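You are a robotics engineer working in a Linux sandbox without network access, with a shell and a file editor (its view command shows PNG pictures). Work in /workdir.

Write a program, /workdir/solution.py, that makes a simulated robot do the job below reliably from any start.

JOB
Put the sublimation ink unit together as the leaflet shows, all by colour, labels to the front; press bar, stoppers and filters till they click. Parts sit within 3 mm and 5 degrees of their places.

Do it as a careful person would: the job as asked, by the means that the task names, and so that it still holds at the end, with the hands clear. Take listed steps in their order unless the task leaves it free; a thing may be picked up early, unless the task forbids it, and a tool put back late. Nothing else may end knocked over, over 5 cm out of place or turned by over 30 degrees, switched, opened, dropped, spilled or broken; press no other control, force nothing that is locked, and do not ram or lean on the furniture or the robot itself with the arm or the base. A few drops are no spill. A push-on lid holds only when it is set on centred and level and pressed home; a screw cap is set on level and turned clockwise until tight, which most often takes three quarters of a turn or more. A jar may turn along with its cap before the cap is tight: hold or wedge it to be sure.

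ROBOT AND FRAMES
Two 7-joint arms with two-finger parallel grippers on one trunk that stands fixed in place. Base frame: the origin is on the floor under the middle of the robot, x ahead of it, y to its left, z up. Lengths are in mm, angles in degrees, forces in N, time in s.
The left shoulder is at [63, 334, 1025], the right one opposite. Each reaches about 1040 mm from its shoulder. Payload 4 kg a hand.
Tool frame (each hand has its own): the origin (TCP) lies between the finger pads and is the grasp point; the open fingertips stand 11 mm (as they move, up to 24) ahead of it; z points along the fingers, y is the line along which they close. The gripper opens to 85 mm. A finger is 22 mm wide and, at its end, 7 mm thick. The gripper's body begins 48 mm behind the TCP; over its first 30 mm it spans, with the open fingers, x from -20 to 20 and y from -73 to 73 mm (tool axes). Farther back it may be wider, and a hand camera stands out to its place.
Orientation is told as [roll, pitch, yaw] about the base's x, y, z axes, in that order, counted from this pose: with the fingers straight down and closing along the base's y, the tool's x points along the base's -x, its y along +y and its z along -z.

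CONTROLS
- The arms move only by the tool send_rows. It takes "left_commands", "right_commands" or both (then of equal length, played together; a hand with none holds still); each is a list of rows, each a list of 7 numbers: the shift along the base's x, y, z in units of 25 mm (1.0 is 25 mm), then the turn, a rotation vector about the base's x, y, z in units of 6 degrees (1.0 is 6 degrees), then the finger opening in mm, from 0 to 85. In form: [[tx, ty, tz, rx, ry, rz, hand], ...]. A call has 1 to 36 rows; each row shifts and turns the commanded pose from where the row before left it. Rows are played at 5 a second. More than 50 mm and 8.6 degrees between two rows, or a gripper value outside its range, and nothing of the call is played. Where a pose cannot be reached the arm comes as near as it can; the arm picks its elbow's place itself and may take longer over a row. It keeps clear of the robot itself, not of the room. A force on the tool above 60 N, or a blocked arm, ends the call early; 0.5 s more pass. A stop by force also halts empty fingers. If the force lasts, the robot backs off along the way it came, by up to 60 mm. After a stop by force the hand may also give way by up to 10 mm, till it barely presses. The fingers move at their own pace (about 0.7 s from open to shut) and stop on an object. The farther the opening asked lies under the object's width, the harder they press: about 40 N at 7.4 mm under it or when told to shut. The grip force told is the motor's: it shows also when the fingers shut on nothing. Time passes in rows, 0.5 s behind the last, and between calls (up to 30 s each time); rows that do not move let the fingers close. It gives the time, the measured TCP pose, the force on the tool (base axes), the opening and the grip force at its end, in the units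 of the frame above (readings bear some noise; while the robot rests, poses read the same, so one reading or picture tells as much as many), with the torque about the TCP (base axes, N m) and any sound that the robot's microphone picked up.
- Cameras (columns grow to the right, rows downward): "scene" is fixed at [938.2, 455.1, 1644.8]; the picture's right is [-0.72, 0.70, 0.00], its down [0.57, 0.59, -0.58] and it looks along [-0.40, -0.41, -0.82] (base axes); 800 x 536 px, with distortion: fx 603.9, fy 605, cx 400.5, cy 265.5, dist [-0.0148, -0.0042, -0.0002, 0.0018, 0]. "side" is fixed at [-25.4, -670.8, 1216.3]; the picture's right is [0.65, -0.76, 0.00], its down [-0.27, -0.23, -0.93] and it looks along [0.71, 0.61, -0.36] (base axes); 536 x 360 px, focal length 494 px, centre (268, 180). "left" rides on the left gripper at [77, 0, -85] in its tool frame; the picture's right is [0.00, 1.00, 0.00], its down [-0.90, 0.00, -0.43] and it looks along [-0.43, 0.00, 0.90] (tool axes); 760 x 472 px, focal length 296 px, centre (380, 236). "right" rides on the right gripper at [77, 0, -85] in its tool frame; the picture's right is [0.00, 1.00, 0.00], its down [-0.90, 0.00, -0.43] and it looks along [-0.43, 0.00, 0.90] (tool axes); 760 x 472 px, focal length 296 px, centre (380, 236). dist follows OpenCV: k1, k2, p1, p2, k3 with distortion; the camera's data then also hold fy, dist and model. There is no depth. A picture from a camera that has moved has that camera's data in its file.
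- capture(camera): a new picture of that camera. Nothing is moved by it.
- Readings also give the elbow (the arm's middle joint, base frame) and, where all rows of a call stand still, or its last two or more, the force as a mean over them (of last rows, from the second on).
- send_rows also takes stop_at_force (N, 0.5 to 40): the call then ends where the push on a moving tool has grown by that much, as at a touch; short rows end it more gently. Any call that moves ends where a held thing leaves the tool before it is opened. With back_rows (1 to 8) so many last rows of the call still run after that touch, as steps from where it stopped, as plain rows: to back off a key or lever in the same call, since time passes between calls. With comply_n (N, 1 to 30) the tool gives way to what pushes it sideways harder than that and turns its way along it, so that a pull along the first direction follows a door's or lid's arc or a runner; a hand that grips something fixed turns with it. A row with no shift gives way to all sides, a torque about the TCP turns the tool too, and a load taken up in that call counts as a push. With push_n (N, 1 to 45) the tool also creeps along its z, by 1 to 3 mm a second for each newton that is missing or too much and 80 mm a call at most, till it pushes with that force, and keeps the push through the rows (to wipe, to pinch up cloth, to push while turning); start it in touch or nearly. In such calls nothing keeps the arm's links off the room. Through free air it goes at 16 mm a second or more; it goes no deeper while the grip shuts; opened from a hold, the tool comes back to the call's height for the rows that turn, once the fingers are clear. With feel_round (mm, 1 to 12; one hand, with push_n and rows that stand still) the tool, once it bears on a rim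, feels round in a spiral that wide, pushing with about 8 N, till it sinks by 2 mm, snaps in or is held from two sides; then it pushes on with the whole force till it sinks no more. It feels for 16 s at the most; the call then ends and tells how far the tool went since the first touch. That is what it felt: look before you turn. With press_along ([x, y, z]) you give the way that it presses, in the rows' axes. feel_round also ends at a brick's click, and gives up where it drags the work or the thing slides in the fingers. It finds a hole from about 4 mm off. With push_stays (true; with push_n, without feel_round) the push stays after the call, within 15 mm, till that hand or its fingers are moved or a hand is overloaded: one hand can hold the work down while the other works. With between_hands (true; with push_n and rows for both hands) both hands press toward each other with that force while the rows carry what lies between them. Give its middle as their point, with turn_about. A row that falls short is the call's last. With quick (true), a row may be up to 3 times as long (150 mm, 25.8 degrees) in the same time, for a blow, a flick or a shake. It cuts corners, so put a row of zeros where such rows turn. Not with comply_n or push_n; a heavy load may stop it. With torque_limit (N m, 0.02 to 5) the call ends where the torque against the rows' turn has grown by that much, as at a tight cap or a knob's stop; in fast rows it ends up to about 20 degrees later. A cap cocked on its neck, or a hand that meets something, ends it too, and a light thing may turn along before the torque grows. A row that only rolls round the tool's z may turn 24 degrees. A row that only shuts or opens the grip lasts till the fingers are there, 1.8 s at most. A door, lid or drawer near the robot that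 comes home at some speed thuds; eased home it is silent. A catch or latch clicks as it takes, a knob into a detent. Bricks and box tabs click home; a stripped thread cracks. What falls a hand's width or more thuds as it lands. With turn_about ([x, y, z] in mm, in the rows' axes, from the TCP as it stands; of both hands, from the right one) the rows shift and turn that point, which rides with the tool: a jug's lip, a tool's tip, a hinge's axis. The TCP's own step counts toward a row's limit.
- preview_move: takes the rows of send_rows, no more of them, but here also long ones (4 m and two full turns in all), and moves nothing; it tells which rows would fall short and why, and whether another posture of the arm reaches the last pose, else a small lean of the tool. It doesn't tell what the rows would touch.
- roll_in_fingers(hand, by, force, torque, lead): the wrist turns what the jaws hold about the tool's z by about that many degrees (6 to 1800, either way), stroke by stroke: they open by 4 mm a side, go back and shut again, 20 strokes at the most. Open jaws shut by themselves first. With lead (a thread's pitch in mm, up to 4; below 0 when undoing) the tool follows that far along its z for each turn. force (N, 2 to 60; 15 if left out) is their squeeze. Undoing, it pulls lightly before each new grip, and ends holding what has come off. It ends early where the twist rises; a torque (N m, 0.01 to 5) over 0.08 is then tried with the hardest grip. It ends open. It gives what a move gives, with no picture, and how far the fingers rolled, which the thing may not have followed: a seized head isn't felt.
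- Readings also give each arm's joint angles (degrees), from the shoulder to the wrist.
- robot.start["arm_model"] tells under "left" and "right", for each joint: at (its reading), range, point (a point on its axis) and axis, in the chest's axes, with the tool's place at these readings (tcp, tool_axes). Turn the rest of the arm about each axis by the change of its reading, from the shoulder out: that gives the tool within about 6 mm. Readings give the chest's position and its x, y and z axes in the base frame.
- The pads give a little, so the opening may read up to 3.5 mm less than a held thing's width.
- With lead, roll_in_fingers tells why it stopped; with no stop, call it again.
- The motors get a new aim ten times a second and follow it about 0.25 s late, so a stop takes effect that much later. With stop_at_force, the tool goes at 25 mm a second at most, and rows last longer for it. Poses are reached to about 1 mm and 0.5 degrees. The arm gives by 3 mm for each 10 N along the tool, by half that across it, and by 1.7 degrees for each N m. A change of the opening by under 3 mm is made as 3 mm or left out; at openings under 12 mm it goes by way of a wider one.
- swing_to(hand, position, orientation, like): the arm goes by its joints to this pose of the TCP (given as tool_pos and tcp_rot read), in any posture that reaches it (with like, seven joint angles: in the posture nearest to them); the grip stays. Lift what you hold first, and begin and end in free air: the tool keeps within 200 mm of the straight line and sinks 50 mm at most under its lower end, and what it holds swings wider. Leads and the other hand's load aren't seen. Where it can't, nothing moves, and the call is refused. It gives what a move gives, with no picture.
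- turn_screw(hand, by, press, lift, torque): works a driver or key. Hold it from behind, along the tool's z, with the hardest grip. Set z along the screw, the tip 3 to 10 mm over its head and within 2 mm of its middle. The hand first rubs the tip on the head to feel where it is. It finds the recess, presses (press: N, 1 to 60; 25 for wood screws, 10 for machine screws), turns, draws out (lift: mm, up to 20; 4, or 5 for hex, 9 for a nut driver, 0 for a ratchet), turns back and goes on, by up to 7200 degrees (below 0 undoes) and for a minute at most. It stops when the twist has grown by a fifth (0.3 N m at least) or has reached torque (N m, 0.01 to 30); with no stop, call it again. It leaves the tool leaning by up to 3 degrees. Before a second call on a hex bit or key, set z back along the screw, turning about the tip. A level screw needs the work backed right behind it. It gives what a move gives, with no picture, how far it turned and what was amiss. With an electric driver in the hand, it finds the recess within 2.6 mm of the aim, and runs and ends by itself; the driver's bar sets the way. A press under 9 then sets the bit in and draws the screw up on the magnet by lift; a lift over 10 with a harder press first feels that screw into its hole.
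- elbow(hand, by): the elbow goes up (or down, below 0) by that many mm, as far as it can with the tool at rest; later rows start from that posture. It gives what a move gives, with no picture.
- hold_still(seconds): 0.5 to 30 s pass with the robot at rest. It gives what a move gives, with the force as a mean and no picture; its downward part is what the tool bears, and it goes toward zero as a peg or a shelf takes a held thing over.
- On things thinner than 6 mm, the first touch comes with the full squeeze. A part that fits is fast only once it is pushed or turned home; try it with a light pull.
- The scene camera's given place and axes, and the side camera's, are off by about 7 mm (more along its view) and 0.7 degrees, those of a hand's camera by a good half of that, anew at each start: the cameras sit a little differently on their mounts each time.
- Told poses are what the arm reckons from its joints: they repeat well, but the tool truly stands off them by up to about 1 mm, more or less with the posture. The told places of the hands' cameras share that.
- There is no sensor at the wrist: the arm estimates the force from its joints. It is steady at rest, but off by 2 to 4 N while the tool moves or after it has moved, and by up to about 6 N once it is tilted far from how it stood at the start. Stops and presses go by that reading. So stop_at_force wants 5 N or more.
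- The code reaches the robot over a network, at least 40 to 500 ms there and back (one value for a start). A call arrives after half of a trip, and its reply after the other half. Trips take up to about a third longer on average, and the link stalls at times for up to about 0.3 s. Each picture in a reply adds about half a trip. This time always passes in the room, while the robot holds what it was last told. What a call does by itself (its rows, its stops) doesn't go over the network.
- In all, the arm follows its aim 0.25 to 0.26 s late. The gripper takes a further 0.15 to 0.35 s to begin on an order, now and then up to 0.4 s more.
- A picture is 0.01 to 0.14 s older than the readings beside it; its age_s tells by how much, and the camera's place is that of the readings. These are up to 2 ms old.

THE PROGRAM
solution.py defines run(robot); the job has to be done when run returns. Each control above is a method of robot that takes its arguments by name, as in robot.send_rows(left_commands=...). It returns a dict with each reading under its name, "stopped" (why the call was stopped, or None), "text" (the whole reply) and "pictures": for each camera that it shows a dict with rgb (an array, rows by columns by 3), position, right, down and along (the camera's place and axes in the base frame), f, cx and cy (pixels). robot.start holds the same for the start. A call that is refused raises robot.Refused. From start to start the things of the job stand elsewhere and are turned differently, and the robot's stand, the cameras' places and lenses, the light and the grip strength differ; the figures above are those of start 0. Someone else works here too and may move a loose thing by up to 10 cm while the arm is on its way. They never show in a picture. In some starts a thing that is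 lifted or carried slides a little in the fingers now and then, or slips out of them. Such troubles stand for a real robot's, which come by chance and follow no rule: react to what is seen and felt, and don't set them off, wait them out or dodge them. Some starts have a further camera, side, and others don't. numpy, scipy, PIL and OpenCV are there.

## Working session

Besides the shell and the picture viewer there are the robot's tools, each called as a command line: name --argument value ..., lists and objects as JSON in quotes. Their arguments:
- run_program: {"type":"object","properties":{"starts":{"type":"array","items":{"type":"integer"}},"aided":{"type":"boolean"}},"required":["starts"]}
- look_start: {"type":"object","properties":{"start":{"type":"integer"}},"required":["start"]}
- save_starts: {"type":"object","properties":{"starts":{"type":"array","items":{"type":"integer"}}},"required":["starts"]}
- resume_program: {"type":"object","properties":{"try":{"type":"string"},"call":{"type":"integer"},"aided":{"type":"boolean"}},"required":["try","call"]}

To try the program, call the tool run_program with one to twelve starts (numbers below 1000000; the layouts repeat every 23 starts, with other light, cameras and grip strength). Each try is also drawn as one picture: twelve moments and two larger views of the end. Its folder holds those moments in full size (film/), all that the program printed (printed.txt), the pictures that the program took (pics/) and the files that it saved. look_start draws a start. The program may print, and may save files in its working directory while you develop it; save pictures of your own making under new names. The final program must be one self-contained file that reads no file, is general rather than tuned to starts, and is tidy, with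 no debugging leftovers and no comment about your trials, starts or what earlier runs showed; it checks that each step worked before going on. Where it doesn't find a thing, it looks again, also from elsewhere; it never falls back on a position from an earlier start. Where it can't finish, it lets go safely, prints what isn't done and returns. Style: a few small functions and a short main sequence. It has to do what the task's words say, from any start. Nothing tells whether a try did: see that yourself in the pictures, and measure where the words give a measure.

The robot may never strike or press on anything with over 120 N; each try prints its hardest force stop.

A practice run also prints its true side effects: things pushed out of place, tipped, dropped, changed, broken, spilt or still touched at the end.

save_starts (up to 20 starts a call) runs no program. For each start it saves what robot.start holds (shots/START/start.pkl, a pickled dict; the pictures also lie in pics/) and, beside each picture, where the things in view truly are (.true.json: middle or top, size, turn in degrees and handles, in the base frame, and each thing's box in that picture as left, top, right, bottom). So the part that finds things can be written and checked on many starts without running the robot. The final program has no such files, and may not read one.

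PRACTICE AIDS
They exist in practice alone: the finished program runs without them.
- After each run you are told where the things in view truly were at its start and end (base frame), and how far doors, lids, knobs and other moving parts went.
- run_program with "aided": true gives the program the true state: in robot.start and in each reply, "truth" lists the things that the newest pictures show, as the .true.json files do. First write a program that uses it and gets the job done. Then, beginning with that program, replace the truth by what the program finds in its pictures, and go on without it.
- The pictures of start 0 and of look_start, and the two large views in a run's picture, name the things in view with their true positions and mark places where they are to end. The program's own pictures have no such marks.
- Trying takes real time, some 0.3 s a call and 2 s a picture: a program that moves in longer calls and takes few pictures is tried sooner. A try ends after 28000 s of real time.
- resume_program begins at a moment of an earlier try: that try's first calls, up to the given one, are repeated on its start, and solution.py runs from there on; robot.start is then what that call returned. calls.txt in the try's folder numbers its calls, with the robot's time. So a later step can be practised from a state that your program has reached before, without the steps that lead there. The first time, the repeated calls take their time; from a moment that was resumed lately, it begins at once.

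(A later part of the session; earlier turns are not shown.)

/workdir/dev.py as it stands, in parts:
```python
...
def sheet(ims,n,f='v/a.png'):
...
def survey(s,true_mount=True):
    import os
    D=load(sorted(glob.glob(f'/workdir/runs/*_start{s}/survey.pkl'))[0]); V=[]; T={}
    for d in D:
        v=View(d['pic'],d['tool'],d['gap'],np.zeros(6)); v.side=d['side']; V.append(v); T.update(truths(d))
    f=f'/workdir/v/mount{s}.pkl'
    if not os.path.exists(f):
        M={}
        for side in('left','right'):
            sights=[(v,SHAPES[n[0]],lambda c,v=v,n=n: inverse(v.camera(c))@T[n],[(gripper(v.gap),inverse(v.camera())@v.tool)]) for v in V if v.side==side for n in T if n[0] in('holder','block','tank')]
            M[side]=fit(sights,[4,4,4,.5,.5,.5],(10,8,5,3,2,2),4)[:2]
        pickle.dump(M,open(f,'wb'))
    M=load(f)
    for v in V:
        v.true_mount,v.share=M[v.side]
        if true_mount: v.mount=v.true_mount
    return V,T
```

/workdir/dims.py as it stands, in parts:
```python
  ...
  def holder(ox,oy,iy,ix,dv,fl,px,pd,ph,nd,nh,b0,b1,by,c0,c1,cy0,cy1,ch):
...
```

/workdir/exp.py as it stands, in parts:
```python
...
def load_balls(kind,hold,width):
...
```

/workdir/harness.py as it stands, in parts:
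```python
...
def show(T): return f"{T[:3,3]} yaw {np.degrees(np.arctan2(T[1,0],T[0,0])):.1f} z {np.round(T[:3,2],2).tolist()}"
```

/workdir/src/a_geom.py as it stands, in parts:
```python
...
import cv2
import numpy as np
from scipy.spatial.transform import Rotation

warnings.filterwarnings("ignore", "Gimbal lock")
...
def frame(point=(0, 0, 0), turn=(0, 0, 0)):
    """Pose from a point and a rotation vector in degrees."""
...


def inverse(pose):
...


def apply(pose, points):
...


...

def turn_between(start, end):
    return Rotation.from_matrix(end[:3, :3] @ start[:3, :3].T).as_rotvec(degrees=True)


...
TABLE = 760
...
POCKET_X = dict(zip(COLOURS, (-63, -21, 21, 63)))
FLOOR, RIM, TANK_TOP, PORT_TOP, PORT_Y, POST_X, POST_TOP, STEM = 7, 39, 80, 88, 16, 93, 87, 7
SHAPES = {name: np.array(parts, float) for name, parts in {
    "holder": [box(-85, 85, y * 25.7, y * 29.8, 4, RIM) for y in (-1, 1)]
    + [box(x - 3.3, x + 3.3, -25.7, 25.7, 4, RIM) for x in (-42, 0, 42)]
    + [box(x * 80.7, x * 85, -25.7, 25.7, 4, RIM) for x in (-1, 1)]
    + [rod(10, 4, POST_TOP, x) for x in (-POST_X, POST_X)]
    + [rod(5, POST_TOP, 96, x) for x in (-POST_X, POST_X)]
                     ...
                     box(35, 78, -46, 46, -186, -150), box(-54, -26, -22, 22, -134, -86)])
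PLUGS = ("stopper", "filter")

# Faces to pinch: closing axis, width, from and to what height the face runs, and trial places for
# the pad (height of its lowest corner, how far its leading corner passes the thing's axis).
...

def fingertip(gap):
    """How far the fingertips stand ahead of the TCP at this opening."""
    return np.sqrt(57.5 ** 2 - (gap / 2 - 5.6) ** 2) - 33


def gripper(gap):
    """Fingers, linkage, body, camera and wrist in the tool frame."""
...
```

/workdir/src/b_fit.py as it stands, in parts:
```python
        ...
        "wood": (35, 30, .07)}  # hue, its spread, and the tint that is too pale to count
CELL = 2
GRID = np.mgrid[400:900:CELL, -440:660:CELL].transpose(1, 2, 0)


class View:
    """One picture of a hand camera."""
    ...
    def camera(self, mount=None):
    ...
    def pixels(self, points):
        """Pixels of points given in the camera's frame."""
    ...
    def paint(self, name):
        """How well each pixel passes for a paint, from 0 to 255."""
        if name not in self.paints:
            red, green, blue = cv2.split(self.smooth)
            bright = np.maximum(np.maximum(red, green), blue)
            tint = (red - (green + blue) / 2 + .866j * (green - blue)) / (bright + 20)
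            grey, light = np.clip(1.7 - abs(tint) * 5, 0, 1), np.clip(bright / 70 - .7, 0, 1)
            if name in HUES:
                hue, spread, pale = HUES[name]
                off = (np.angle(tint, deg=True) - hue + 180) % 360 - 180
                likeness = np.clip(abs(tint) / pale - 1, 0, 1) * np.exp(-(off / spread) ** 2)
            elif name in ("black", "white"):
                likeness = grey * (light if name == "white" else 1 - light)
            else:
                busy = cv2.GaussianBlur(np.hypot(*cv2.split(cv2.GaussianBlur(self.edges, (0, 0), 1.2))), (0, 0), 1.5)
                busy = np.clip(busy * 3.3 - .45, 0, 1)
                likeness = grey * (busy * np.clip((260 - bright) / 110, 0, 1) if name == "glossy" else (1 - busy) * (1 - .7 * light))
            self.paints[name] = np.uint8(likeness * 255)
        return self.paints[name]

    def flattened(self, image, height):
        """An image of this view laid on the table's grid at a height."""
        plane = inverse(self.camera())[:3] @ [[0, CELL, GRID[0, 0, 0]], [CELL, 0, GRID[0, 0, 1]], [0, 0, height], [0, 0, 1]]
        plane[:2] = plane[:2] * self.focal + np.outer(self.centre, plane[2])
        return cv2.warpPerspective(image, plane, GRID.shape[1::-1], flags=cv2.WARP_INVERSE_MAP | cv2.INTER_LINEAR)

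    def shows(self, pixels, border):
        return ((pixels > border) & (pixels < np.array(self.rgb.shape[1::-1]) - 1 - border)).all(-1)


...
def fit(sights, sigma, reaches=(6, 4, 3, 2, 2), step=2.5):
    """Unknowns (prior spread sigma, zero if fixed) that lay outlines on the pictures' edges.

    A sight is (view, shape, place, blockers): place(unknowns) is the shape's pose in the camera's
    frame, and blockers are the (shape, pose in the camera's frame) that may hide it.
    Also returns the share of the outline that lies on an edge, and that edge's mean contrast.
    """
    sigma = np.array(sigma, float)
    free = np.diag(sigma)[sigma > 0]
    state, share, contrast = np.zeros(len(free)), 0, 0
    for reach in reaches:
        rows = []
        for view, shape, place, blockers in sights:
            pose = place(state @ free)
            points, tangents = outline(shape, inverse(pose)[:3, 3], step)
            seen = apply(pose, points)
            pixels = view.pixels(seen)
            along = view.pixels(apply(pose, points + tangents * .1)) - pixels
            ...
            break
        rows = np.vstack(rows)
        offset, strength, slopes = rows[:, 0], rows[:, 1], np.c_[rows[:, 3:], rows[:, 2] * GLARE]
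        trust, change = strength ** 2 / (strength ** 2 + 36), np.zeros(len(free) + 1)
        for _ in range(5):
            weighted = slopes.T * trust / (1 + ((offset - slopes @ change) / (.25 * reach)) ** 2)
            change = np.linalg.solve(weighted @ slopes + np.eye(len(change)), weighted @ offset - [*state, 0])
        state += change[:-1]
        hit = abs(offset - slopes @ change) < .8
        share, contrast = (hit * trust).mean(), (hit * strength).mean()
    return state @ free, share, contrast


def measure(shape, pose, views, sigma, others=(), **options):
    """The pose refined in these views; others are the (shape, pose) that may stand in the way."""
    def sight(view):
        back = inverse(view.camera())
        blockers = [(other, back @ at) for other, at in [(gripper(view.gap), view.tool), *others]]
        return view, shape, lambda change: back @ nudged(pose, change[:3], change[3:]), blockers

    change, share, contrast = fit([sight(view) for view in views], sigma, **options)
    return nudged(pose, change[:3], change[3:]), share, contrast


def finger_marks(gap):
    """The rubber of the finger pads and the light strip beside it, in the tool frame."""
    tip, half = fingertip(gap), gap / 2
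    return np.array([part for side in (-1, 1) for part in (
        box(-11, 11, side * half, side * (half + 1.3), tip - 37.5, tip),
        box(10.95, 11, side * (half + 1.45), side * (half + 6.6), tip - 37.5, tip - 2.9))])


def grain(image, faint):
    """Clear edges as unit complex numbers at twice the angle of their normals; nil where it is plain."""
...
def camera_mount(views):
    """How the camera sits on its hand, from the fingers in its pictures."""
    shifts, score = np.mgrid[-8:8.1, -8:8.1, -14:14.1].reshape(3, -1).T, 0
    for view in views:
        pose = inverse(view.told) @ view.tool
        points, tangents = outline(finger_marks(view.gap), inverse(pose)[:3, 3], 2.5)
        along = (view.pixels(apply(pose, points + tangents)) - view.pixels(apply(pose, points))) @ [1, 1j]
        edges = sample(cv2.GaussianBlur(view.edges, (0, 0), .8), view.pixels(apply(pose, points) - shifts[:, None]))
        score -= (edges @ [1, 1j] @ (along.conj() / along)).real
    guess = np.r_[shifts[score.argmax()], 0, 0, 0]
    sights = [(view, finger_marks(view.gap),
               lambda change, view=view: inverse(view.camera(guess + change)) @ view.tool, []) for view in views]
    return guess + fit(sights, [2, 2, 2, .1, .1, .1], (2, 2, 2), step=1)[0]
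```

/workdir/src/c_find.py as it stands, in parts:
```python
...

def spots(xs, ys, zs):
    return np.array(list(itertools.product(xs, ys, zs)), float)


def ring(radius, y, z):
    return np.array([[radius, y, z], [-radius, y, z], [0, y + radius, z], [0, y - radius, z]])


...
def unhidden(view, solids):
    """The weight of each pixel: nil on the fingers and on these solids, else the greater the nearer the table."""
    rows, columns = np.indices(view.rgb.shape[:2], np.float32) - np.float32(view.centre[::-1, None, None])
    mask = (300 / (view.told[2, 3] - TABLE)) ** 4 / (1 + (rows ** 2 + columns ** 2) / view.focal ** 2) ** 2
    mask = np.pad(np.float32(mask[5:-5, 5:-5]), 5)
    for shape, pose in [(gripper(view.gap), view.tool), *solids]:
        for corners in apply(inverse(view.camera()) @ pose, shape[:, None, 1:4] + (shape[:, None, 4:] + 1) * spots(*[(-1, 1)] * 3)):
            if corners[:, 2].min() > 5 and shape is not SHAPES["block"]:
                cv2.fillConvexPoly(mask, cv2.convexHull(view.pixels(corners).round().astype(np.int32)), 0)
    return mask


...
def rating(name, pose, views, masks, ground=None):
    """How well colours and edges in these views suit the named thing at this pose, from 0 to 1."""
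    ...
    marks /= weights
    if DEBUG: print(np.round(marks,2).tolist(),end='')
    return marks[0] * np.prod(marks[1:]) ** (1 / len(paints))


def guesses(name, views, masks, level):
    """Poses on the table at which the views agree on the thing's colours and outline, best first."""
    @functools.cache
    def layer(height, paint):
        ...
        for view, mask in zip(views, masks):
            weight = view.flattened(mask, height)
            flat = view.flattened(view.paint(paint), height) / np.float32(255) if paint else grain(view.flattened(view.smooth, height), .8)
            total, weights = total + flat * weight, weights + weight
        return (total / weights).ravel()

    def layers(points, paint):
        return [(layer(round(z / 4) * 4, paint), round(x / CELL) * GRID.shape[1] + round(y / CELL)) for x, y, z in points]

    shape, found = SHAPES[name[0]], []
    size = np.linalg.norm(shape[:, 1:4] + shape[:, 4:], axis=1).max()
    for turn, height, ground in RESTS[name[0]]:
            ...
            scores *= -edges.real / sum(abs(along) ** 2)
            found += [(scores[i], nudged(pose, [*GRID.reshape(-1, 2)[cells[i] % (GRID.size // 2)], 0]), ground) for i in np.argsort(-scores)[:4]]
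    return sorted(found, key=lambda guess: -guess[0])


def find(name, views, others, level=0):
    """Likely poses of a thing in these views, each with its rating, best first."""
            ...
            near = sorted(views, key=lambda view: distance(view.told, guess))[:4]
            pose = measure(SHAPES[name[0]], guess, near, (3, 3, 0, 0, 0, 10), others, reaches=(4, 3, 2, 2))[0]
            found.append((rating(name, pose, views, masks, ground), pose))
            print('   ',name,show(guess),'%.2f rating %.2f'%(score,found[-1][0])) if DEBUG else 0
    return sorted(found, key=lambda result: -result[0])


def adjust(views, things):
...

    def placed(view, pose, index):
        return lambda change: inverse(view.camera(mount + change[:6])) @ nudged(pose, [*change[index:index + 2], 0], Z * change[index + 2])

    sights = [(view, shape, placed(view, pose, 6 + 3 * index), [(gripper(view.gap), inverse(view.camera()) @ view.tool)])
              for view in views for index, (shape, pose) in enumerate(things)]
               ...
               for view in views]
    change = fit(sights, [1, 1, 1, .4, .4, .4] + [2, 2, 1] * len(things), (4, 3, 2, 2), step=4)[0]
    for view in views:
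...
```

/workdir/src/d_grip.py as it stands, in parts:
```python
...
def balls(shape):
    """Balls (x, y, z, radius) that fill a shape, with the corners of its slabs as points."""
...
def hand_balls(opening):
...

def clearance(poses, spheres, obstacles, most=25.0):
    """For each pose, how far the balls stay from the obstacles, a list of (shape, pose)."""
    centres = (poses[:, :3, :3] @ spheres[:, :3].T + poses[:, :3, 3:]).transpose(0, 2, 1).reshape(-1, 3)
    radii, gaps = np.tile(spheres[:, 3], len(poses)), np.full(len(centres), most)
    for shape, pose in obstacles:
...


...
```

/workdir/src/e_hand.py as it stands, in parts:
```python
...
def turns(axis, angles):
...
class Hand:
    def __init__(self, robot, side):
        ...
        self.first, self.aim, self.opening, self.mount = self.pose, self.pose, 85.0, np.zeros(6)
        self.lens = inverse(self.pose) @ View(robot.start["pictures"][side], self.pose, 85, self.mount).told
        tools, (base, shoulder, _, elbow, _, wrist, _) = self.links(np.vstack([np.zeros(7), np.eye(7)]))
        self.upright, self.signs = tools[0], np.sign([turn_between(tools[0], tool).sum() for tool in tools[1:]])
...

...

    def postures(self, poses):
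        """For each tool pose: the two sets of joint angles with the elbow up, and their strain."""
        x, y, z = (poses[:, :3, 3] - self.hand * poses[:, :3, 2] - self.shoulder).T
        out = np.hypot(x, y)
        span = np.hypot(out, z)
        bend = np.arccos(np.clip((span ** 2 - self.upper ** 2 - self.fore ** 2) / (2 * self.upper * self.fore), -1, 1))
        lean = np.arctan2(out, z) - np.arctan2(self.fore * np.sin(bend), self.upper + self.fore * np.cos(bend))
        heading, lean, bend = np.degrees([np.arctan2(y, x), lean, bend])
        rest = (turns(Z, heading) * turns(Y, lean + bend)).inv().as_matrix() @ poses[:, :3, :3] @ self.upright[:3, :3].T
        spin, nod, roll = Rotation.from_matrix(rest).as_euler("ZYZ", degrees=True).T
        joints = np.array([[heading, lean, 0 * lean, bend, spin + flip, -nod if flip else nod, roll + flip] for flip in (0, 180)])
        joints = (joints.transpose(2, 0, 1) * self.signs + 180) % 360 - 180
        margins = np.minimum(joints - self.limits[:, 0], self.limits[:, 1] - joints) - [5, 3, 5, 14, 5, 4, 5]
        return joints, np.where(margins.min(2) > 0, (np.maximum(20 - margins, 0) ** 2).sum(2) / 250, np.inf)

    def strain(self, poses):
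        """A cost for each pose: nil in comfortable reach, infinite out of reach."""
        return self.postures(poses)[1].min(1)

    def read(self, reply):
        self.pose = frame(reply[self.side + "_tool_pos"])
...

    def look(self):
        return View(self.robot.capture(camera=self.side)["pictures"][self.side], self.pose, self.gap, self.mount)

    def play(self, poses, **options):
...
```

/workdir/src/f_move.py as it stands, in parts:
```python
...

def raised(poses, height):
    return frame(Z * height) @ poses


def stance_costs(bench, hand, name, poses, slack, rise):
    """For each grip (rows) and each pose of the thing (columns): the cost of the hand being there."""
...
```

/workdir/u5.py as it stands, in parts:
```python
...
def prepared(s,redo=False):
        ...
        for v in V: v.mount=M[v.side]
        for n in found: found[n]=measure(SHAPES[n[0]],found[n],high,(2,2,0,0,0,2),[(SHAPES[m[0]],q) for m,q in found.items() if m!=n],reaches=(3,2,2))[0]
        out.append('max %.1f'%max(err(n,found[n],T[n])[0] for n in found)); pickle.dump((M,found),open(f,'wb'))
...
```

View /workdir/v/a.png

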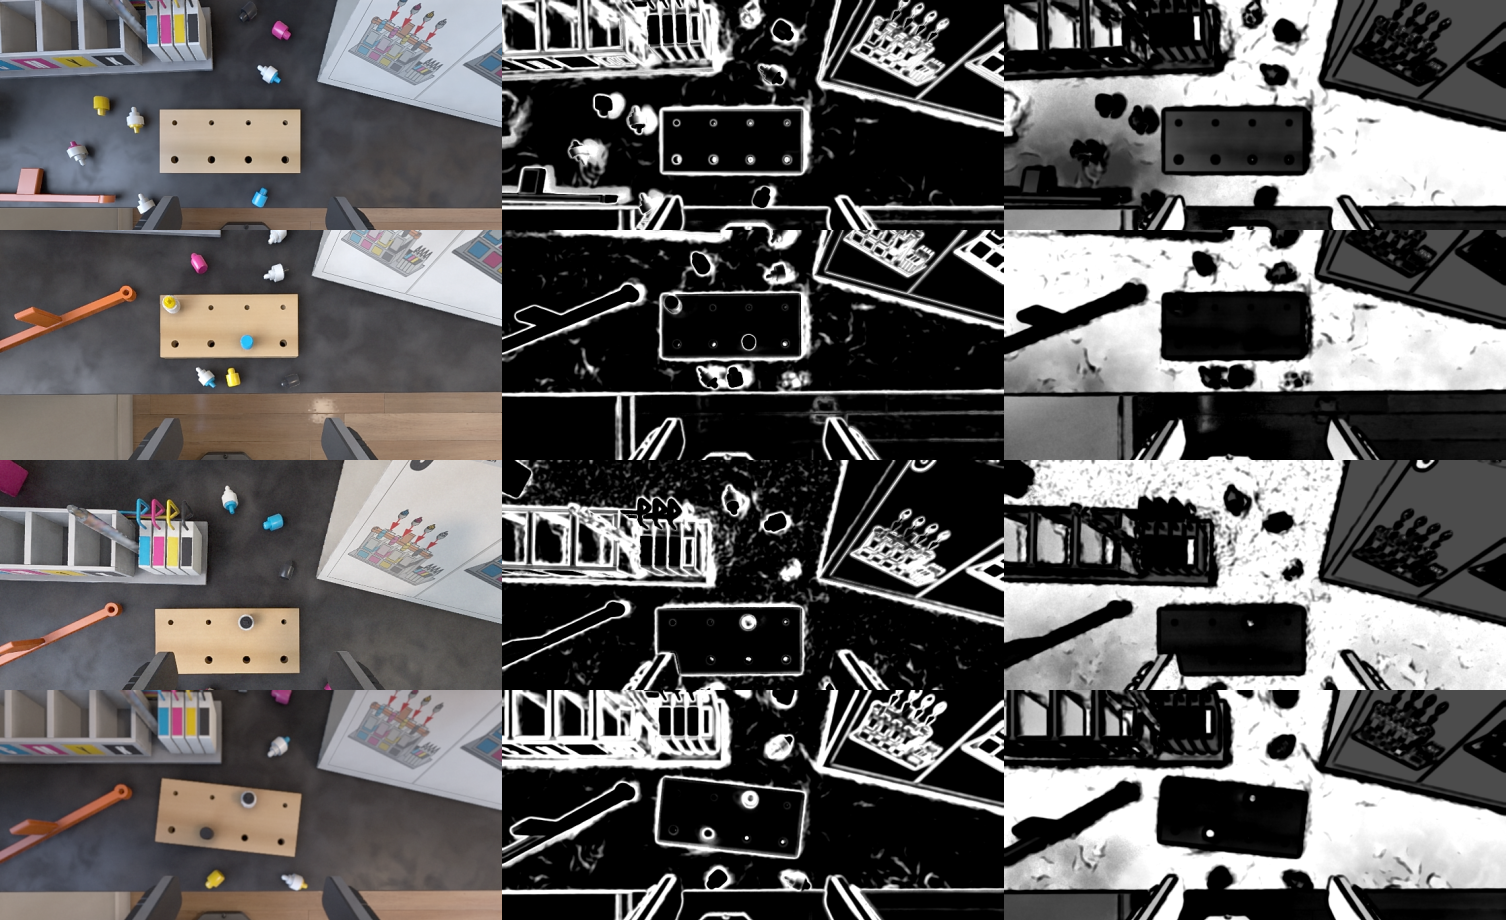

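```bash
cd /workdir && sed -i 's/(1 - busy) \* (1 - .7 \* light)/(1 - busy) * (1 - light \/ 2)/' src/b_fit.py && export OMP_NUM_THREADS=1 OPENBLAS_NUM_THREADS=1; (timeout 570 python u5.py "range(23,32)" bp > v/o1.txt & timeout 570 python u5.py "range(32,41)" bp > v/o2.txt; wait); cat v/o1.txt v/o2.txt
```

```text
23 52s  h 71| b 66| b 65|ct 60|mt 59|yt 65|bt 47|max 1.0|cf 45|cs 46|mf 37|ms 47|yf 35|ys 41|bf 32|bs 23/15
24 52s  h 61| b 48| b 65|ct 60|mt 70|yt 70|bt 33|max 1.8|cf 22/16|cs 39|mf 32|ms 34|yf 25|ys 23|bf 32|bs 12/12 ERR 438 90
25 50s  h 67| b 71| b 70|ct 61|mt 57|yt 65|bt 52|max 0.9|cf 48|cs 51|mf 51|ms 38|yf 35|ys 43|bf 39|bs 18
26 48s  h 70| b 66| b 66|ct 66|mt 52|yt 68|bt 47|max 1.3|cf 28|cs 51|mf 40|ms 50|yf 43|ys 45|bf 36|bs 17/12 ERR 11 177
27 45s  h 66| b 64| b 74|ct 64|mt 51|yt 62|bt 45|max 2.3|cf 19/19 ERR 63 90|cs 80|mf 45|ms 49|yf 42|ys 36|bf 35|bs 12/12 ERR 7 89
28 48s  h 66| b 67| b 72|ct 52|mt 60|yt 63|bt 46|max 0.8|cf 47|cs 41|mf 40|ms 31|yf 32|ys 55|bf 50|bs 13/12 ERR 4 85
29 51s  h 66| b 69| b 74|ct 56|mt 62|yt 65|bt 41|max 1.4|cf 40|cs 66|mf 32|ms 28|yf 43|ys 41|bf 30 ERR 1 19|bs 26
30 47s  h 47| b 45| b 46|ct 47|mt 41|yt 46|bt 31 ERR 4 1|max 2.1|cf 28|cs 47|mf 45|ms 40|yf 41|ys 37|bf 28/19|bs 65
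31 43s  h 68| b 62| b 54|ct 60|mt 54|yt 57|bt 15/9 ERR 12 88|max 10.7|cf 18|cs 38|mf 34|ms 30|yf 42|ys 28|bf 24|bs 16/16 ERR 244 90
32 49s  h 62| b 65| b 71|ct 60|mt 63|yt 64|bt 51|max 1.9|cf 45|cs 46|mf 30|ms 30|yf 51|ys 31|bf 42|bs 20
33 54s  h 57| b 61| b 77|ct 55|mt 39|yt 53|bt 41|max 3.1|cf 30|cs 21 ERR 1 11|mf 32|ms 43|yf 28|ys 30|bf 30|bs 50
34 54s  h 71| b 68| b 77|ct 57|mt 61|yt 62|bt 45|max 1.0|cf 26|cs 45|mf 35|ms 41|yf 42|ys 40|bf 36|bs 13/13 ERR 416 90
35 44s  h 69| b 71| b 71|ct 59|mt 56|yt 64|bt 44|max 1.3|cf 20/20 ERR 100 90|cs 54|mf 34|ms 28|yf 36|ys 34|bf 45|bs 12/12 ERR 16 90
36 51s  h 69| b 73| b 80|ct 67|mt 61|yt 57|bt 46|max 1.6|cf 38|cs 42|mf 39|ms 46|yf 28|ys 35|bf 49|bs 68
37 45s  h 65| b 71| b 80|ct 64|mt 50|yt 54|bt 56|max 1.2|cf 44|cs 43|mf 46|ms 44|yf 42|ys 35|bf 27|bs 68
38 52s  h 56| b 56 ERR 4 0| b 63|ct 59|mt 52|yt 55|bt 43|max 1.2|cf 45|cs 63|mf 35|ms 34|yf 36|ys 44|bf 12/9 ERR 2 109|bs 13/13 ERR 202 4
39 45s  h 70| b 68| b 72|ct 53|mt 51|yt 63|bt 47|max 1.6|cf 41|cs 28|mf 33|ms 66|yf 41|ys 48|bf 16/16 ERR 138 90|bs 68
40 39s  h 65| b 71| b 63|ct 49|mt 50|yt 52|bt 34|max 1.7|cf 45|cs 40|mf 31|ms 44|yf 39|ys 51|bf 27|bs 23
```

```bash
cd /workdir && cat > u9.py <<'E'
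from u5 import *
ims=[]
for s in (23,25,29,30,33,37,39,31):
    V,T,high,low,found,out=prepared(s)
    masks=[unhidden(v,[]) for v in high]; br=[cv2.dilate(v.smooth.max(2),np.ones((1,1))) for v in high]
    def dark(h): return np.min([np.where(v.flattened(m,h)>0,v.flattened(b,h),255) for v,m,b in zip(high,masks,br)],0)
    D=dark(760); med=np.median(D[70:200,170:420]); thr=2*med+10
    br=[cv2.morphologyEx(b,cv2.MORPH_CLOSE,np.ones((9,9))) for b in br]
    occ=np.array([dark(h)>thr for h in range(760,1060,10)]); H=np.cumprod(occ,0).sum(0)
    L=np.log(D+12); py=np.median(L[90:230],0); wall=GRID[0,300+np.argmax(py[303:]-py[300:-3])+1,1]; px=np.median(L[:,170:420],1); front=GRID[np.argmax(px[:-3]-px[3:])+1,0,0]
    print(s,med,wall,front,T['block',None][:2,3])
    a=cv2.cvtColor((255*(D/255)**.6).astype(np.uint8),cv2.COLOR_GRAY2BGR); b=cv2.applyColorMap((H*8).astype(np.uint8),cv2.COLORMAP_JET)
    ims.append(np.hstack([a[::-1,::-1],b[::-1,::-1]]))
sheet([cv2.resize(i,None,fx=.7,fy=.7) for i in ims],2)
E
python u9.py
```

```text
23 23.731844 580 850 [580.  -5.]
25 21.269978 580 662 [589.   6.]
29 35.83344 580 676 [530.  -5.]
30 40.715096 532 658 [580. -55.]
33 29.33086 580 666 [580.  -5.]
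37 19.073505 530 788 [549. -57.]
39 17.226353 482 660 [ 580. -105.]
31 44.165325 530 838 [580. -55.]
```

View /workdir/v/a.png

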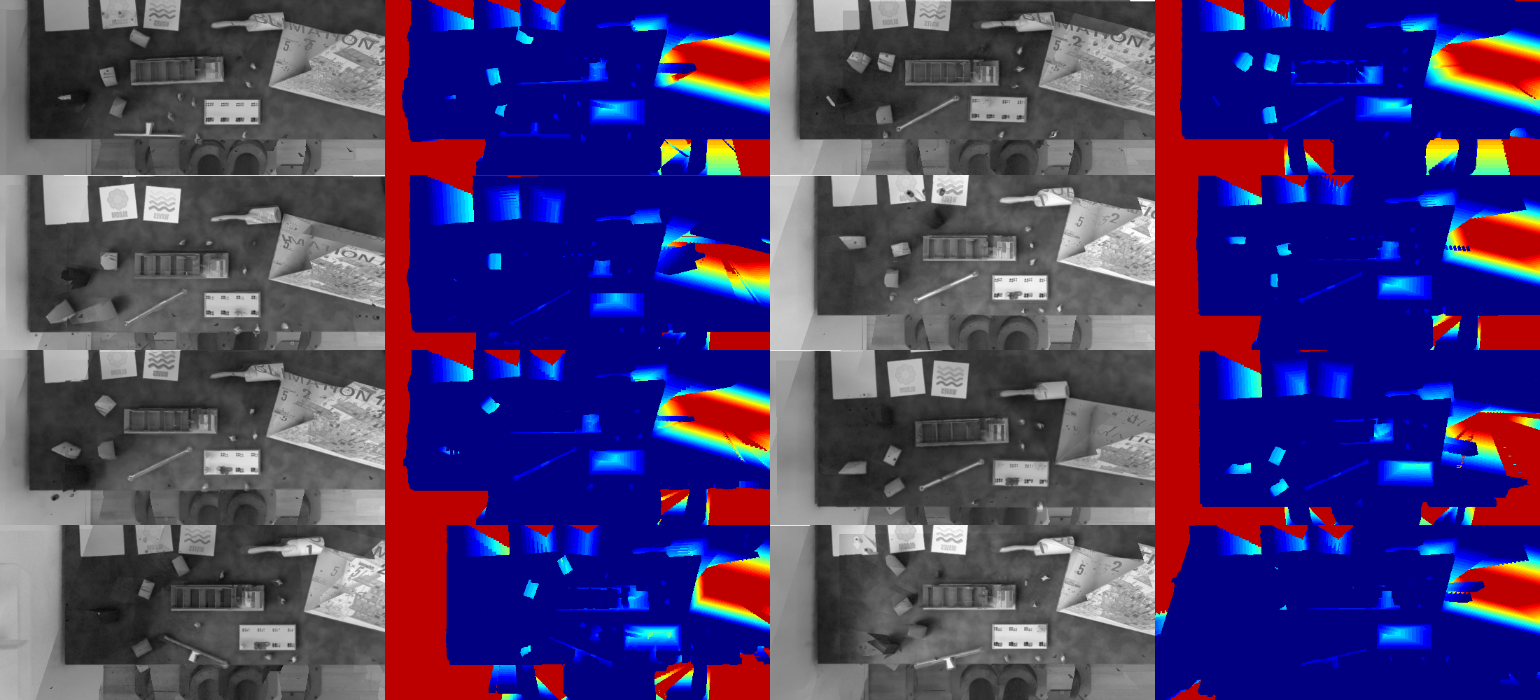

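```bash
cd /workdir && python - <<'E'
import re
s=open('src/a_geom.py').read()
s=s.replace("import numpy as np\n","import numpy as np\nfrom scipy import ndimage\n")
s=s.replace('''def turn_between(''','''def raised(poses, height):
    return frame(Z * height) @ poses


def turn_between(''')
s=s.replace('PLUGS = ("stopper", "filter")\n','PLUGS = ("stopper", "filter")\nHOLDER, BLOCK, BAR = ("holder", None), ("block", None), ("bar", None)\n')
s=s.replace('''def fingertip(gap):''','''def middle(shape, pose):
    return apply(pose, Z * (shape[:, 3] + shape[:, 6]).max() / 2)


def fingertip(gap):''')
open('src/a_geom.py','w').write(s)

s=open('src/b_fit.py').read()
s=s.replace('''CELL = 2
GRID = np.mgrid[400:900:CELL, -440:660:CELL].transpose(1, 2, 0)
''','')
a=s.index("    def flattened"); b=s.index("    def shows")
s=s[:a]+'''    def flattened(self, image, grid, height):
        """An image of this view laid on a level grid at a height."""
        (x, y), cell = grid[0, 0], grid[1, 0, 0] - grid[0, 0, 0]
        plane = inverse(self.camera())[:3] @ [[0, cell, x], [cell, 0, y], [0, 0, height], [0, 0, 1]]
        plane[:2] = plane[:2] * self.focal + np.outer(self.centre, plane[2])
        return cv2.warpPerspective(image, plane, grid.shape[1::-1], flags=cv2.WARP_INVERSE_MAP | cv2.INTER_LINEAR)

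'''+s[b:]
a=s.index("def measure("); b=s.index("def finger_marks")
s=s[:a]+'''def measure(shape, pose, views, sigma, others=(), about=None, **options):
    """The pose refined in these views, by shifts and turns along the axes of the frame about.
    Others are the (shape, pose) that may stand in the way."""
    about = frame(middle(shape, pose)) if about is None else about
    inner = inverse(about) @ pose

    def sight(view):
        back = inverse(view.camera())
        blockers = [(other, back @ at) for other, at in [(gripper(view.gap), view.tool), *others]]
        return view, shape, lambda change: back @ about @ frame(change[:3], change[3:]) @ inner, blockers

    change = fit([sight(view) for view in views], sigma, **options)
    return about @ frame(change[:3], change[3:]) @ inner


'''+s[b:]
s=s.replace('''    Also returns the share of the outline that lies on an edge, and that edge's mean contrast.
''','')
s=s.replace("state, share, contrast = np.zeros(len(free)), 0, 0","state = np.zeros(len(free))")
s=s.replace('''        hit = abs(offset - slopes @ change) < .8
        share, contrast = (hit * trust).mean(), (hit * strength).mean()
    return state @ free, share, contrast''','''    return state @ free''')
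s=s.replace("(2, 2, 2), step=1)[0]","(2, 2, 2), step=1)")
open('src/b_fit.py','w').write(s)

s=open('src/c_find.py').read()
s=s.replace('''def spots(''','''CELL = 2
GRID = np.mgrid[400:900:CELL, -440:660:CELL].transpose(1, 2, 0)


def spots(''',1)
s=s.replace("def guesses(name, views, masks, level):","def guesses(name, views, masks, grid, level):")
s=s.replace("view.flattened(mask, height)","view.flattened(mask, grid, height)")
s=s.replace('''            flat = view.flattened(view.paint(paint), height) / np.float32(255) if paint else grain(view.flattened(view.smooth, height), .8)
''','''            flat = view.flattened(view.paint(paint) if paint else view.smooth, grid, height)
            flat = flat / np.float32(255) if paint else grain(flat, .4 * cell)
''')
s=s.replace("layer(round(z / 4) * 4, paint), round(x / CELL) * GRID.shape[1] + round(y / CELL))","layer(round(z / 2 / cell) * 2 * cell, paint), round(x / cell) * grid.shape[1] + round(y / cell))")
s=s.replace("    shape, found = SHAPES[name[0]], []\n    size","    shape, cell, found = SHAPES[name[0]], grid[1, 0, 0] - grid[0, 0, 0], []\n    size")
s=s.replace("GRID.reshape(-1, 2)[cells[i] % (GRID.size // 2)]","grid.reshape(-1, 2)[cells[i] % (grid.size // 2)]")
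s=s.replace("def find(name, views, others, level=0):","def find(name, views, others, grid=GRID, level=0):").replace("guesses(name, views, masks, level)\n","guesses(name, views, masks, grid, level)\n")
s=s.replace("reaches=(4, 3, 2, 2))[0]","reaches=(4, 3, 2, 2))").replace("step=4)[0]","step=4)")
s=s.replace("            print('   ',name,show(guess),'%.2f rating %.2f'%(score,found[-1][0])) if DEBUG else 0\n","            if DEBUG: print('   ',name,show(guess),'%.2f rating %.2f'%(score,found[-1][0]))  #D\n")
s=s.replace("print(np.round(marks,2).tolist(),end='')\n","print(np.round(marks,2).tolist(),end='')  #D\n")
open('src/c_find.py','w').write(s)

s=open('src/d_grip.py').read()
s=s.replace('''def clearance(poses, spheres, obstacles, most=25.0):
    """For each pose, how far the balls stay from the obstacles, a list of (shape, pose)."""
    centres = (poses[:, :3, :3] @ spheres[:, :3].T + poses[:, :3, 3:]).transpose(0, 2, 1).reshape(-1, 3)
''','''def load_balls(kind, hold, width):
    """Balls that fill the hand and what it holds."""
    spheres = balls(SHAPES[kind])
    return np.vstack([hand_balls(width), np.c_[apply(hold, spheres[:, :3]), spheres[:, 3]]])


def placed(poses, spheres):
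    return (poses[:, :3, :3] @ spheres[:, :3].T + poses[:, :3, 3:]).transpose(0, 2, 1)


def clearance(poses, spheres, obstacles, most=25.0):
    """For each pose, how far the balls stay from the obstacles, a list of (shape, pose)."""
    centres = placed(poses, spheres).reshape(-1, 3)
''')
open('src/d_grip.py','w').write(s)

s=open('src/e_hand.py').read()
a=s.index("    def postures"); b=s.index("    def read(")
s=s[:a]+'''    def postures(self, poses):
        """For each tool pose: the joint angles with the elbow up, and a cost that is nil in
        comfortable reach and infinite out of reach."""
        x, y, z = (poses[:, :3, 3] - self.hand * poses[:, :3, 2] - self.shoulder).T
        out = np.hypot(x, y)
        span = np.hypot(out, z)
        bend = np.arccos(np.clip((span ** 2 - self.upper ** 2 - self.fore ** 2) / (2 * self.upper * self.fore), -1, 1))
        lean = np.arctan2(out, z) - np.arctan2(self.fore * np.sin(bend), self.upper + self.fore * np.cos(bend))
        heading, lean, bend = np.degrees([np.arctan2(y, x), lean, bend])
        rest = (turns(Z, heading) * turns(Y, lean + bend)).inv().as_matrix() @ poses[:, :3, :3] @ self.upright[:3, :3].T
        spin, nod, roll = Rotation.from_matrix(rest).as_euler("ZYZ", degrees=True).T
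        flip = 180 * (abs(spin) > 90)
        joints = np.c_[heading, lean, 0 * lean, bend, spin + flip, np.where(flip, -nod, nod), roll + flip]
        joints = (joints * self.signs + 180) % 360 - 180
        margins = np.minimum(joints - self.limits[:, 0], self.limits[:, 1] - joints) - [5, 3, 5, 14, 5, 4, 5]
        return joints, np.where(margins.min(1) > 0, (np.maximum(20 - margins, 0) ** 2).sum(1) / 250, np.inf)

'''+s[b:]
s=s.replace('''        self.lens = inverse(self.pose) @ View(robot.start["pictures"][side], self.pose, 85, self.mount).told
''','''        self.first_view = View(robot.start["pictures"][side], self.pose, self.gap, self.mount)
        self.lens = inverse(self.pose) @ self.first_view.told
        self.load = None
''')
s=s.replace('''        return View(self.robot.capture(camera=self.side)["pictures"][self.side], self.pose, self.gap, self.mount)
''','''        return dev_look(self)  #D
        return View(self.robot.capture(camera=self.side)["pictures"][self.side], self.pose, self.gap, self.mount)
''')
open('src/e_hand.py','w').write(s)
E
cat > src/d_bench.py <<'E'
# ---------------------------------------------------------------- what stands on the table

LOW, TALL, WIDE = 60, 275, 150  # heights allowed for unknown things, and the width from which one counts as tall


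class Bench:
    def __init__(self, hands):
        self.hands, self.things, self.done, self.views = hands, {}, [], []
        self.wall, self.front, self.clutter = 480, 450, []

    def solids(self, *without):
        return [(SHAPES[name[0]], pose) for name, pose in self.things.items() if name not in without]

    def place(self, name, pose):
        """Note where a thing is; parts that are mounted go along with the holder."""
        if name == HOLDER:
            for part in self.done:
                self.things[part] = pose @ inverse(self.things[HOLDER]) @ self.things[part]
        self.things[name] = pose

    def seat(self, name):
        """Where a part belongs."""
        kind, colour = name
        if kind == "bar":
            return self.things[HOLDER] @ frame(Z * POST_TOP)
        if kind == "tank":
            return self.things[HOLDER] @ frame([POCKET_X[colour], 0, FLOOR])
        return self.things["tank", colour] @ frame([0, PORT_Y if kind == "filter" else -PORT_Y, PORT_TOP - STEM])

    def from_things(self):
        """For each cell of the grid, its distance from the known things."""
        free = np.ones(GRID.shape[:2], np.uint8)
        for shape, pose in self.solids():
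            cells = (apply(pose, corners(shape).reshape(-1, 3))[:, :2] - GRID[0, 0]) / CELL
            cv2.fillConvexPoly(free, cv2.convexHull(cells[:, ::-1].astype(np.int32)), 0)
        return ndimage.distance_transform_edt(free) * CELL

    def chart(self):
        """Find the ends of the dark table top, and whatever else covers it in all views."""
        darkest = np.min([np.where(view.flattened(unhidden(view, []), GRID, TABLE) > 0,
                                   view.flattened(view.smooth, GRID, TABLE).max(2), 255) for view in self.views], 0)
        shades, (xs, ys) = np.log(darkest + 12), (GRID[:, 0, 0], GRID[0, :, 1])
        along, across = np.median(shades[xs > 560], 0), np.median(shades[:, ys > -150], 1)
        self.wall = ys[((np.roll(along, -2) - np.roll(along, 1)) * (ys > 300) * (ys < ys[-3])).argmax()]
        self.front = xs[((np.roll(across, 1) - np.roll(across, -2)) * (xs < 620) * (xs > xs[0])).argmax()]
        top = (GRID[..., 0] > self.front + 8) & (GRID[..., 1] < self.wall - 8)
        covered = top & (darkest > 1.6 * np.median(darkest[top]) + 15) & (self.from_things() > 20)
        depth = ndimage.distance_transform_edt(ndimage.binary_fill_holes(ndimage.binary_closing(covered, np.ones((3, 3))))) * CELL
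        self.clutter = []
        for height, half in ((LOW, 14), (TALL, WIDE / 2)):
            if depth.max() > half:
                region = (ndimage.distance_transform_edt(depth <= half) * CELL < half * 1.5) & (depth > 0)
                spread = ndimage.distance_transform_edt(~region) - ndimage.distance_transform_edt(region)
                self.clutter.append((TABLE + height, spread * CELL))

    def from_clutter(self, points):
        cells = np.clip(np.round((points[..., :2] - GRID[0, 0]) / CELL).astype(int), 0, np.array(GRID.shape[:2]) - 1)
        gaps = np.full(points.shape[:-1], 99.)
        for top, spread in self.clutter:
            gaps = np.minimum(gaps, np.maximum(spread[cells[..., 0], cells[..., 1]], points[..., 2] - top))
        return gaps

    def from_wall(self, points):
        """The table's left end is taken for a wall, with a window sill that juts out of it."""
        inward = self.wall - points[..., 1]
        sill = np.hypot(np.maximum(inward - 58, 0), np.maximum(abs(points[..., 2] - 995) - 30, 0))
        return np.minimum(inward, sill)

    def room(self, tools, spheres, name=None):
        """For each tool pose, how far the balls stay from the wall and the known things but the
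        named one, and how far from the clutter."""
        centres = placed(tools, spheres)
        wall, clutter = ((gaps(centres) - spheres[:, 3]).min(1) for gaps in (self.from_wall, self.from_clutter))
        return np.minimum(clearance(tools, spheres, self.solids(name)), wall), clutter


E
python - <<'E'
s=open('/workdir/src/c_find.py').read()
s=s.replace('''def ring(''','''def corners(shape, grow=0):
    return shape[:, None, 1:4] + (shape[:, None, 4:] + grow) * spots(*[(-1, 1)] * 3)


def ring(''',1)
s=s.replace('''        for corners in apply(inverse(view.camera()) @ pose, shape[:, None, 1:4] + (shape[:, None, 4:] + 1) * spots(*[(-1, 1)] * 3)):
            if corners[:, 2].min() > 5 and shape is not SHAPES["block"]:
                cv2.fillConvexPoly(mask, cv2.convexHull(view.pixels(corners).round().astype(np.int32)), 0)''','''        for seen in apply(inverse(view.camera()) @ pose, corners(shape, 1)):
            if seen[:, 2].min() > 5 and shape is not SHAPES["block"]:
                cv2.fillConvexPoly(mask, cv2.convexHull(view.pixels(seen).round().astype(np.int32)), 0)''')
s=s.replace('''    def placed(view, pose, index):''','''    def moving(view, pose, index):''').replace("placed(view, pose, 6","moving(view, pose, 6")
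open('/workdir/src/c_find.py','w').write(s)
s=open('/workdir/dev.py').read()
s=s.replace("(10,8,5,3,2,2),4)[:2]","(10,8,5,3,2,2),4),0")
open('/workdir/dev.py','w').write(s)
s=open('/workdir/u5.py').read()
s=s.replace("reaches=(3,2,2))[0]","reaches=(3,2,2))")
open('/workdir/u5.py','w').write(s)
E
mv src/f_move.py f_move.old
cat > u9.py <<'E'
from u5 import *
ims=[]
for s in range(23,41):
    V,T,high,low,found,out=prepared(s); b=Bench([]); b.things={n:p for n,p in T.items() if n[0]!='leaflet'}; b.views=high; t=time.time(); b.chart()
    print(s,b.wall,b.front,'%.1f'%(time.time()-t),end='; ')
    a=high[6].flattened(high[6].rgb,GRID,760)[...,::-1]//2+high[3].flattened(high[3].rgb,GRID,760)[...,::-1]//2
    for (top,sp),c in zip(b.clutter,((0,160,0),(0,0,255))): a[sp<0]=a[sp<0]//2+np.array(c)//2
    a[:,(b.wall-GRID[0,0,1])//2]=255; a[(b.front-400)//2]=255
    ims.append(cv2.resize(a[::-1,::-1],None,fx=.7,fy=.7))
sheet(ims,4)
E
python u9.py
```

```text
23 580 516 0.2; 24 484 412 0.2; 25 582 500 0.2; 26 532 548 0.2; 27 482 548 0.2; 28 484 416 0.2; 29 580 448 0.2; 30 532 612 0.2; 31 530 614 0.2; 32 580 562 0.2; 33 580 614 0.2; 34 580 614 0.2; 35 484 616 0.2; 36 482 500 0.2; 37 530 450 0.2; 38 532 450 0.2; 39 482 500 0.2; 40 532 498 0.2; 
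```

View /workdir/v/a.png

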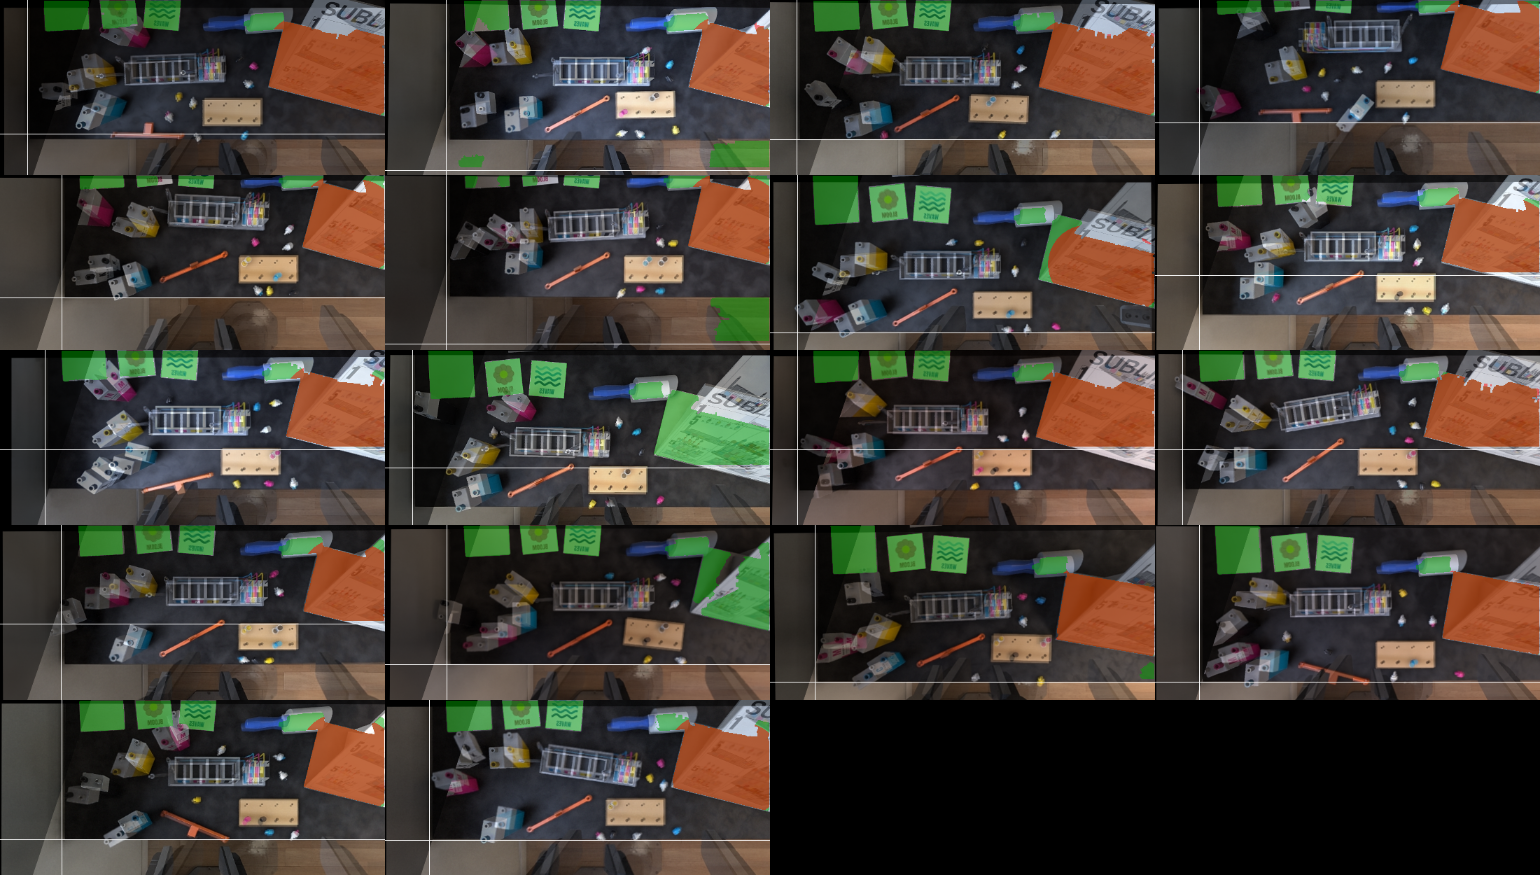

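```bash
cd /workdir && python - <<'E'
s=open('src/d_bench.py').read()
a=s.index("        darkest = np.min("); b=s.index("        self.wall = ys[")
s=s[:a]+'''        brights = np.ma.array([np.ma.array(
            view.flattened(cv2.morphologyEx(view.smooth.max(2), cv2.MORPH_CLOSE, np.ones((13, 13))), GRID, TABLE),
            mask=view.flattened(unhidden(view, []), GRID, TABLE) == 0) for view in self.views])
        darkest, shades = brights.min(0).filled(255), np.log(brights + 12).mean(0).filled(5)
        xs, ys = GRID[:, 0, 0], GRID[0, :, 1]
        along, across = np.median(shades[xs > 560], 0), np.median(shades[:, abs(ys - 100) < 350], 1)
'''+s[b:]
s=s.replace("ndimage.binary_fill_holes(ndimage.binary_closing(covered, np.ones((3, 3))))","ndimage.binary_fill_holes(covered)")
s=s.replace("1.6 * np.median(darkest[top]) + 15","1.5 * np.median(darkest[top]) + 12").replace("60, 275, 150","60, 275, 144")
open('src/d_bench.py','w').write(s)
E
sed -i 's/-440:660:CELL/-500:640:CELL/' src/c_find.py; python u9.py
```

```text
23 580 500 0.4; 24 482 582 0.4; 25 314 500 0.4; 26 532 548 0.4; 27 474 548 0.4; 28 474 546 0.4; 29 404 448 0.4; 30 532 498 0.4; 31 530 618 0.3; 32 404 616 0.4; 33 332 498 0.3; 34 400 498 0.3; 35 476 498 0.3; 36 482 500 0.3; 37 532 450 0.3; 38 532 452 0.3; 39 482 498 0.3; 40 532 500 0.3; <string>:542: RuntimeWarning: divide by zero encountered in log
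```

View /workdir/v/a.png

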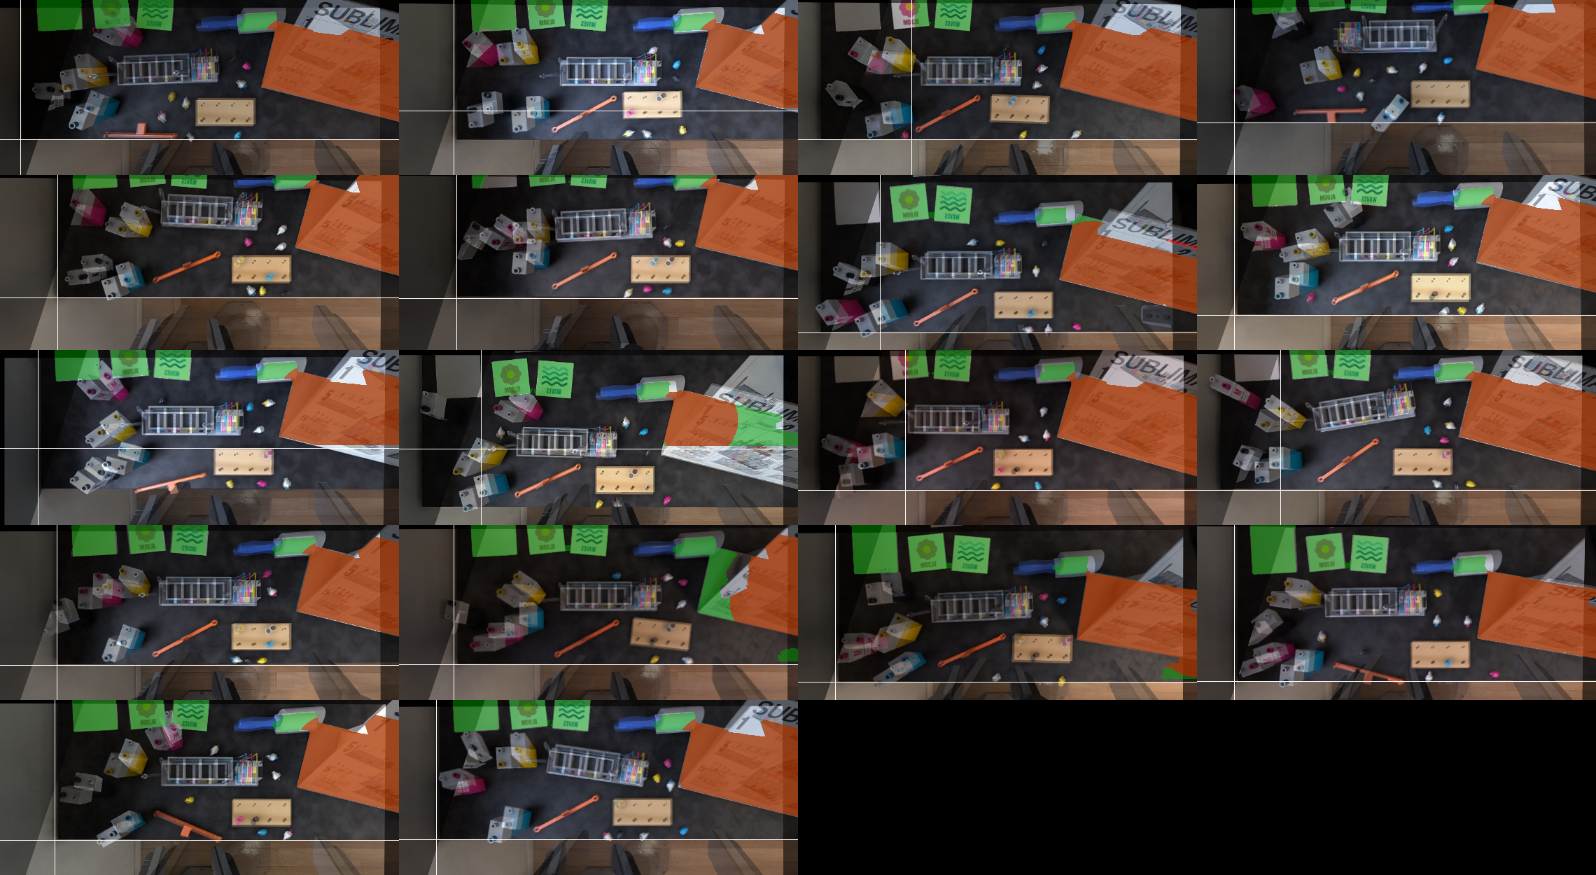

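```bash
cd /workdir && python - <<'E'
s=open('src/d_bench.py').read()
a=s.index("        darkest, shades = "); b=s.index("        top = (GRID")
s=s[:a]+'''        darkest, xs, ys = brights.min(0).filled(255), GRID[:, 0, 0], GRID[0, :, 1]
        shades = np.log(brights.data + 12)
        lighter = np.ma.array([np.roll(shades, -2, 2) - np.roll(shades, 2, 2), np.roll(shades, 2, 1) - np.roll(shades, -2, 1)],
                              mask=[ndimage.maximum_filter(brights.mask, (1, 7, 7))] * 2).mean(1).filled(0)
        self.wall = ys[(np.percentile(lighter[0][xs > 560], 30, 0) * (ys > 200) * (ys < ys[-3])).argmax()]
        self.front = xs[(np.percentile(lighter[1][:, abs(ys - 100) < 350], 30, 1) * (xs > xs[2])).argmax()]
'''+s[b:]
open('src/d_bench.py','w').write(s)
E
python u9.py
```

```text
23 576 608 0.4; 24 484 494 0.4; 25 584 500 0.4; 26 534 896 0.3; 27 484 550 0.4; 28 476 896 0.3; 29 576 448 0.4; 30 532 500 0.4; 31 532 678 0.3; 32 576 450 0.4; 33 578 496 0.4; 34 576 498 0.4; 35 476 498 0.4; 36 484 500 0.4; 37 532 450 0.4; 38 534 452 0.4; 39 482 498 0.4; 40 534 500 0.4; 
numpy/_core/fromnumeric.py:3860: RuntimeWarning: Mean of empty slice.
  return _methods._mean(a, axis=axis, dtype=dtype,
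numpy/_core/_methods.py:144: RuntimeWarning: invalid value encountered in divide
  ret = ret.dtype.type(ret / rcount)
```

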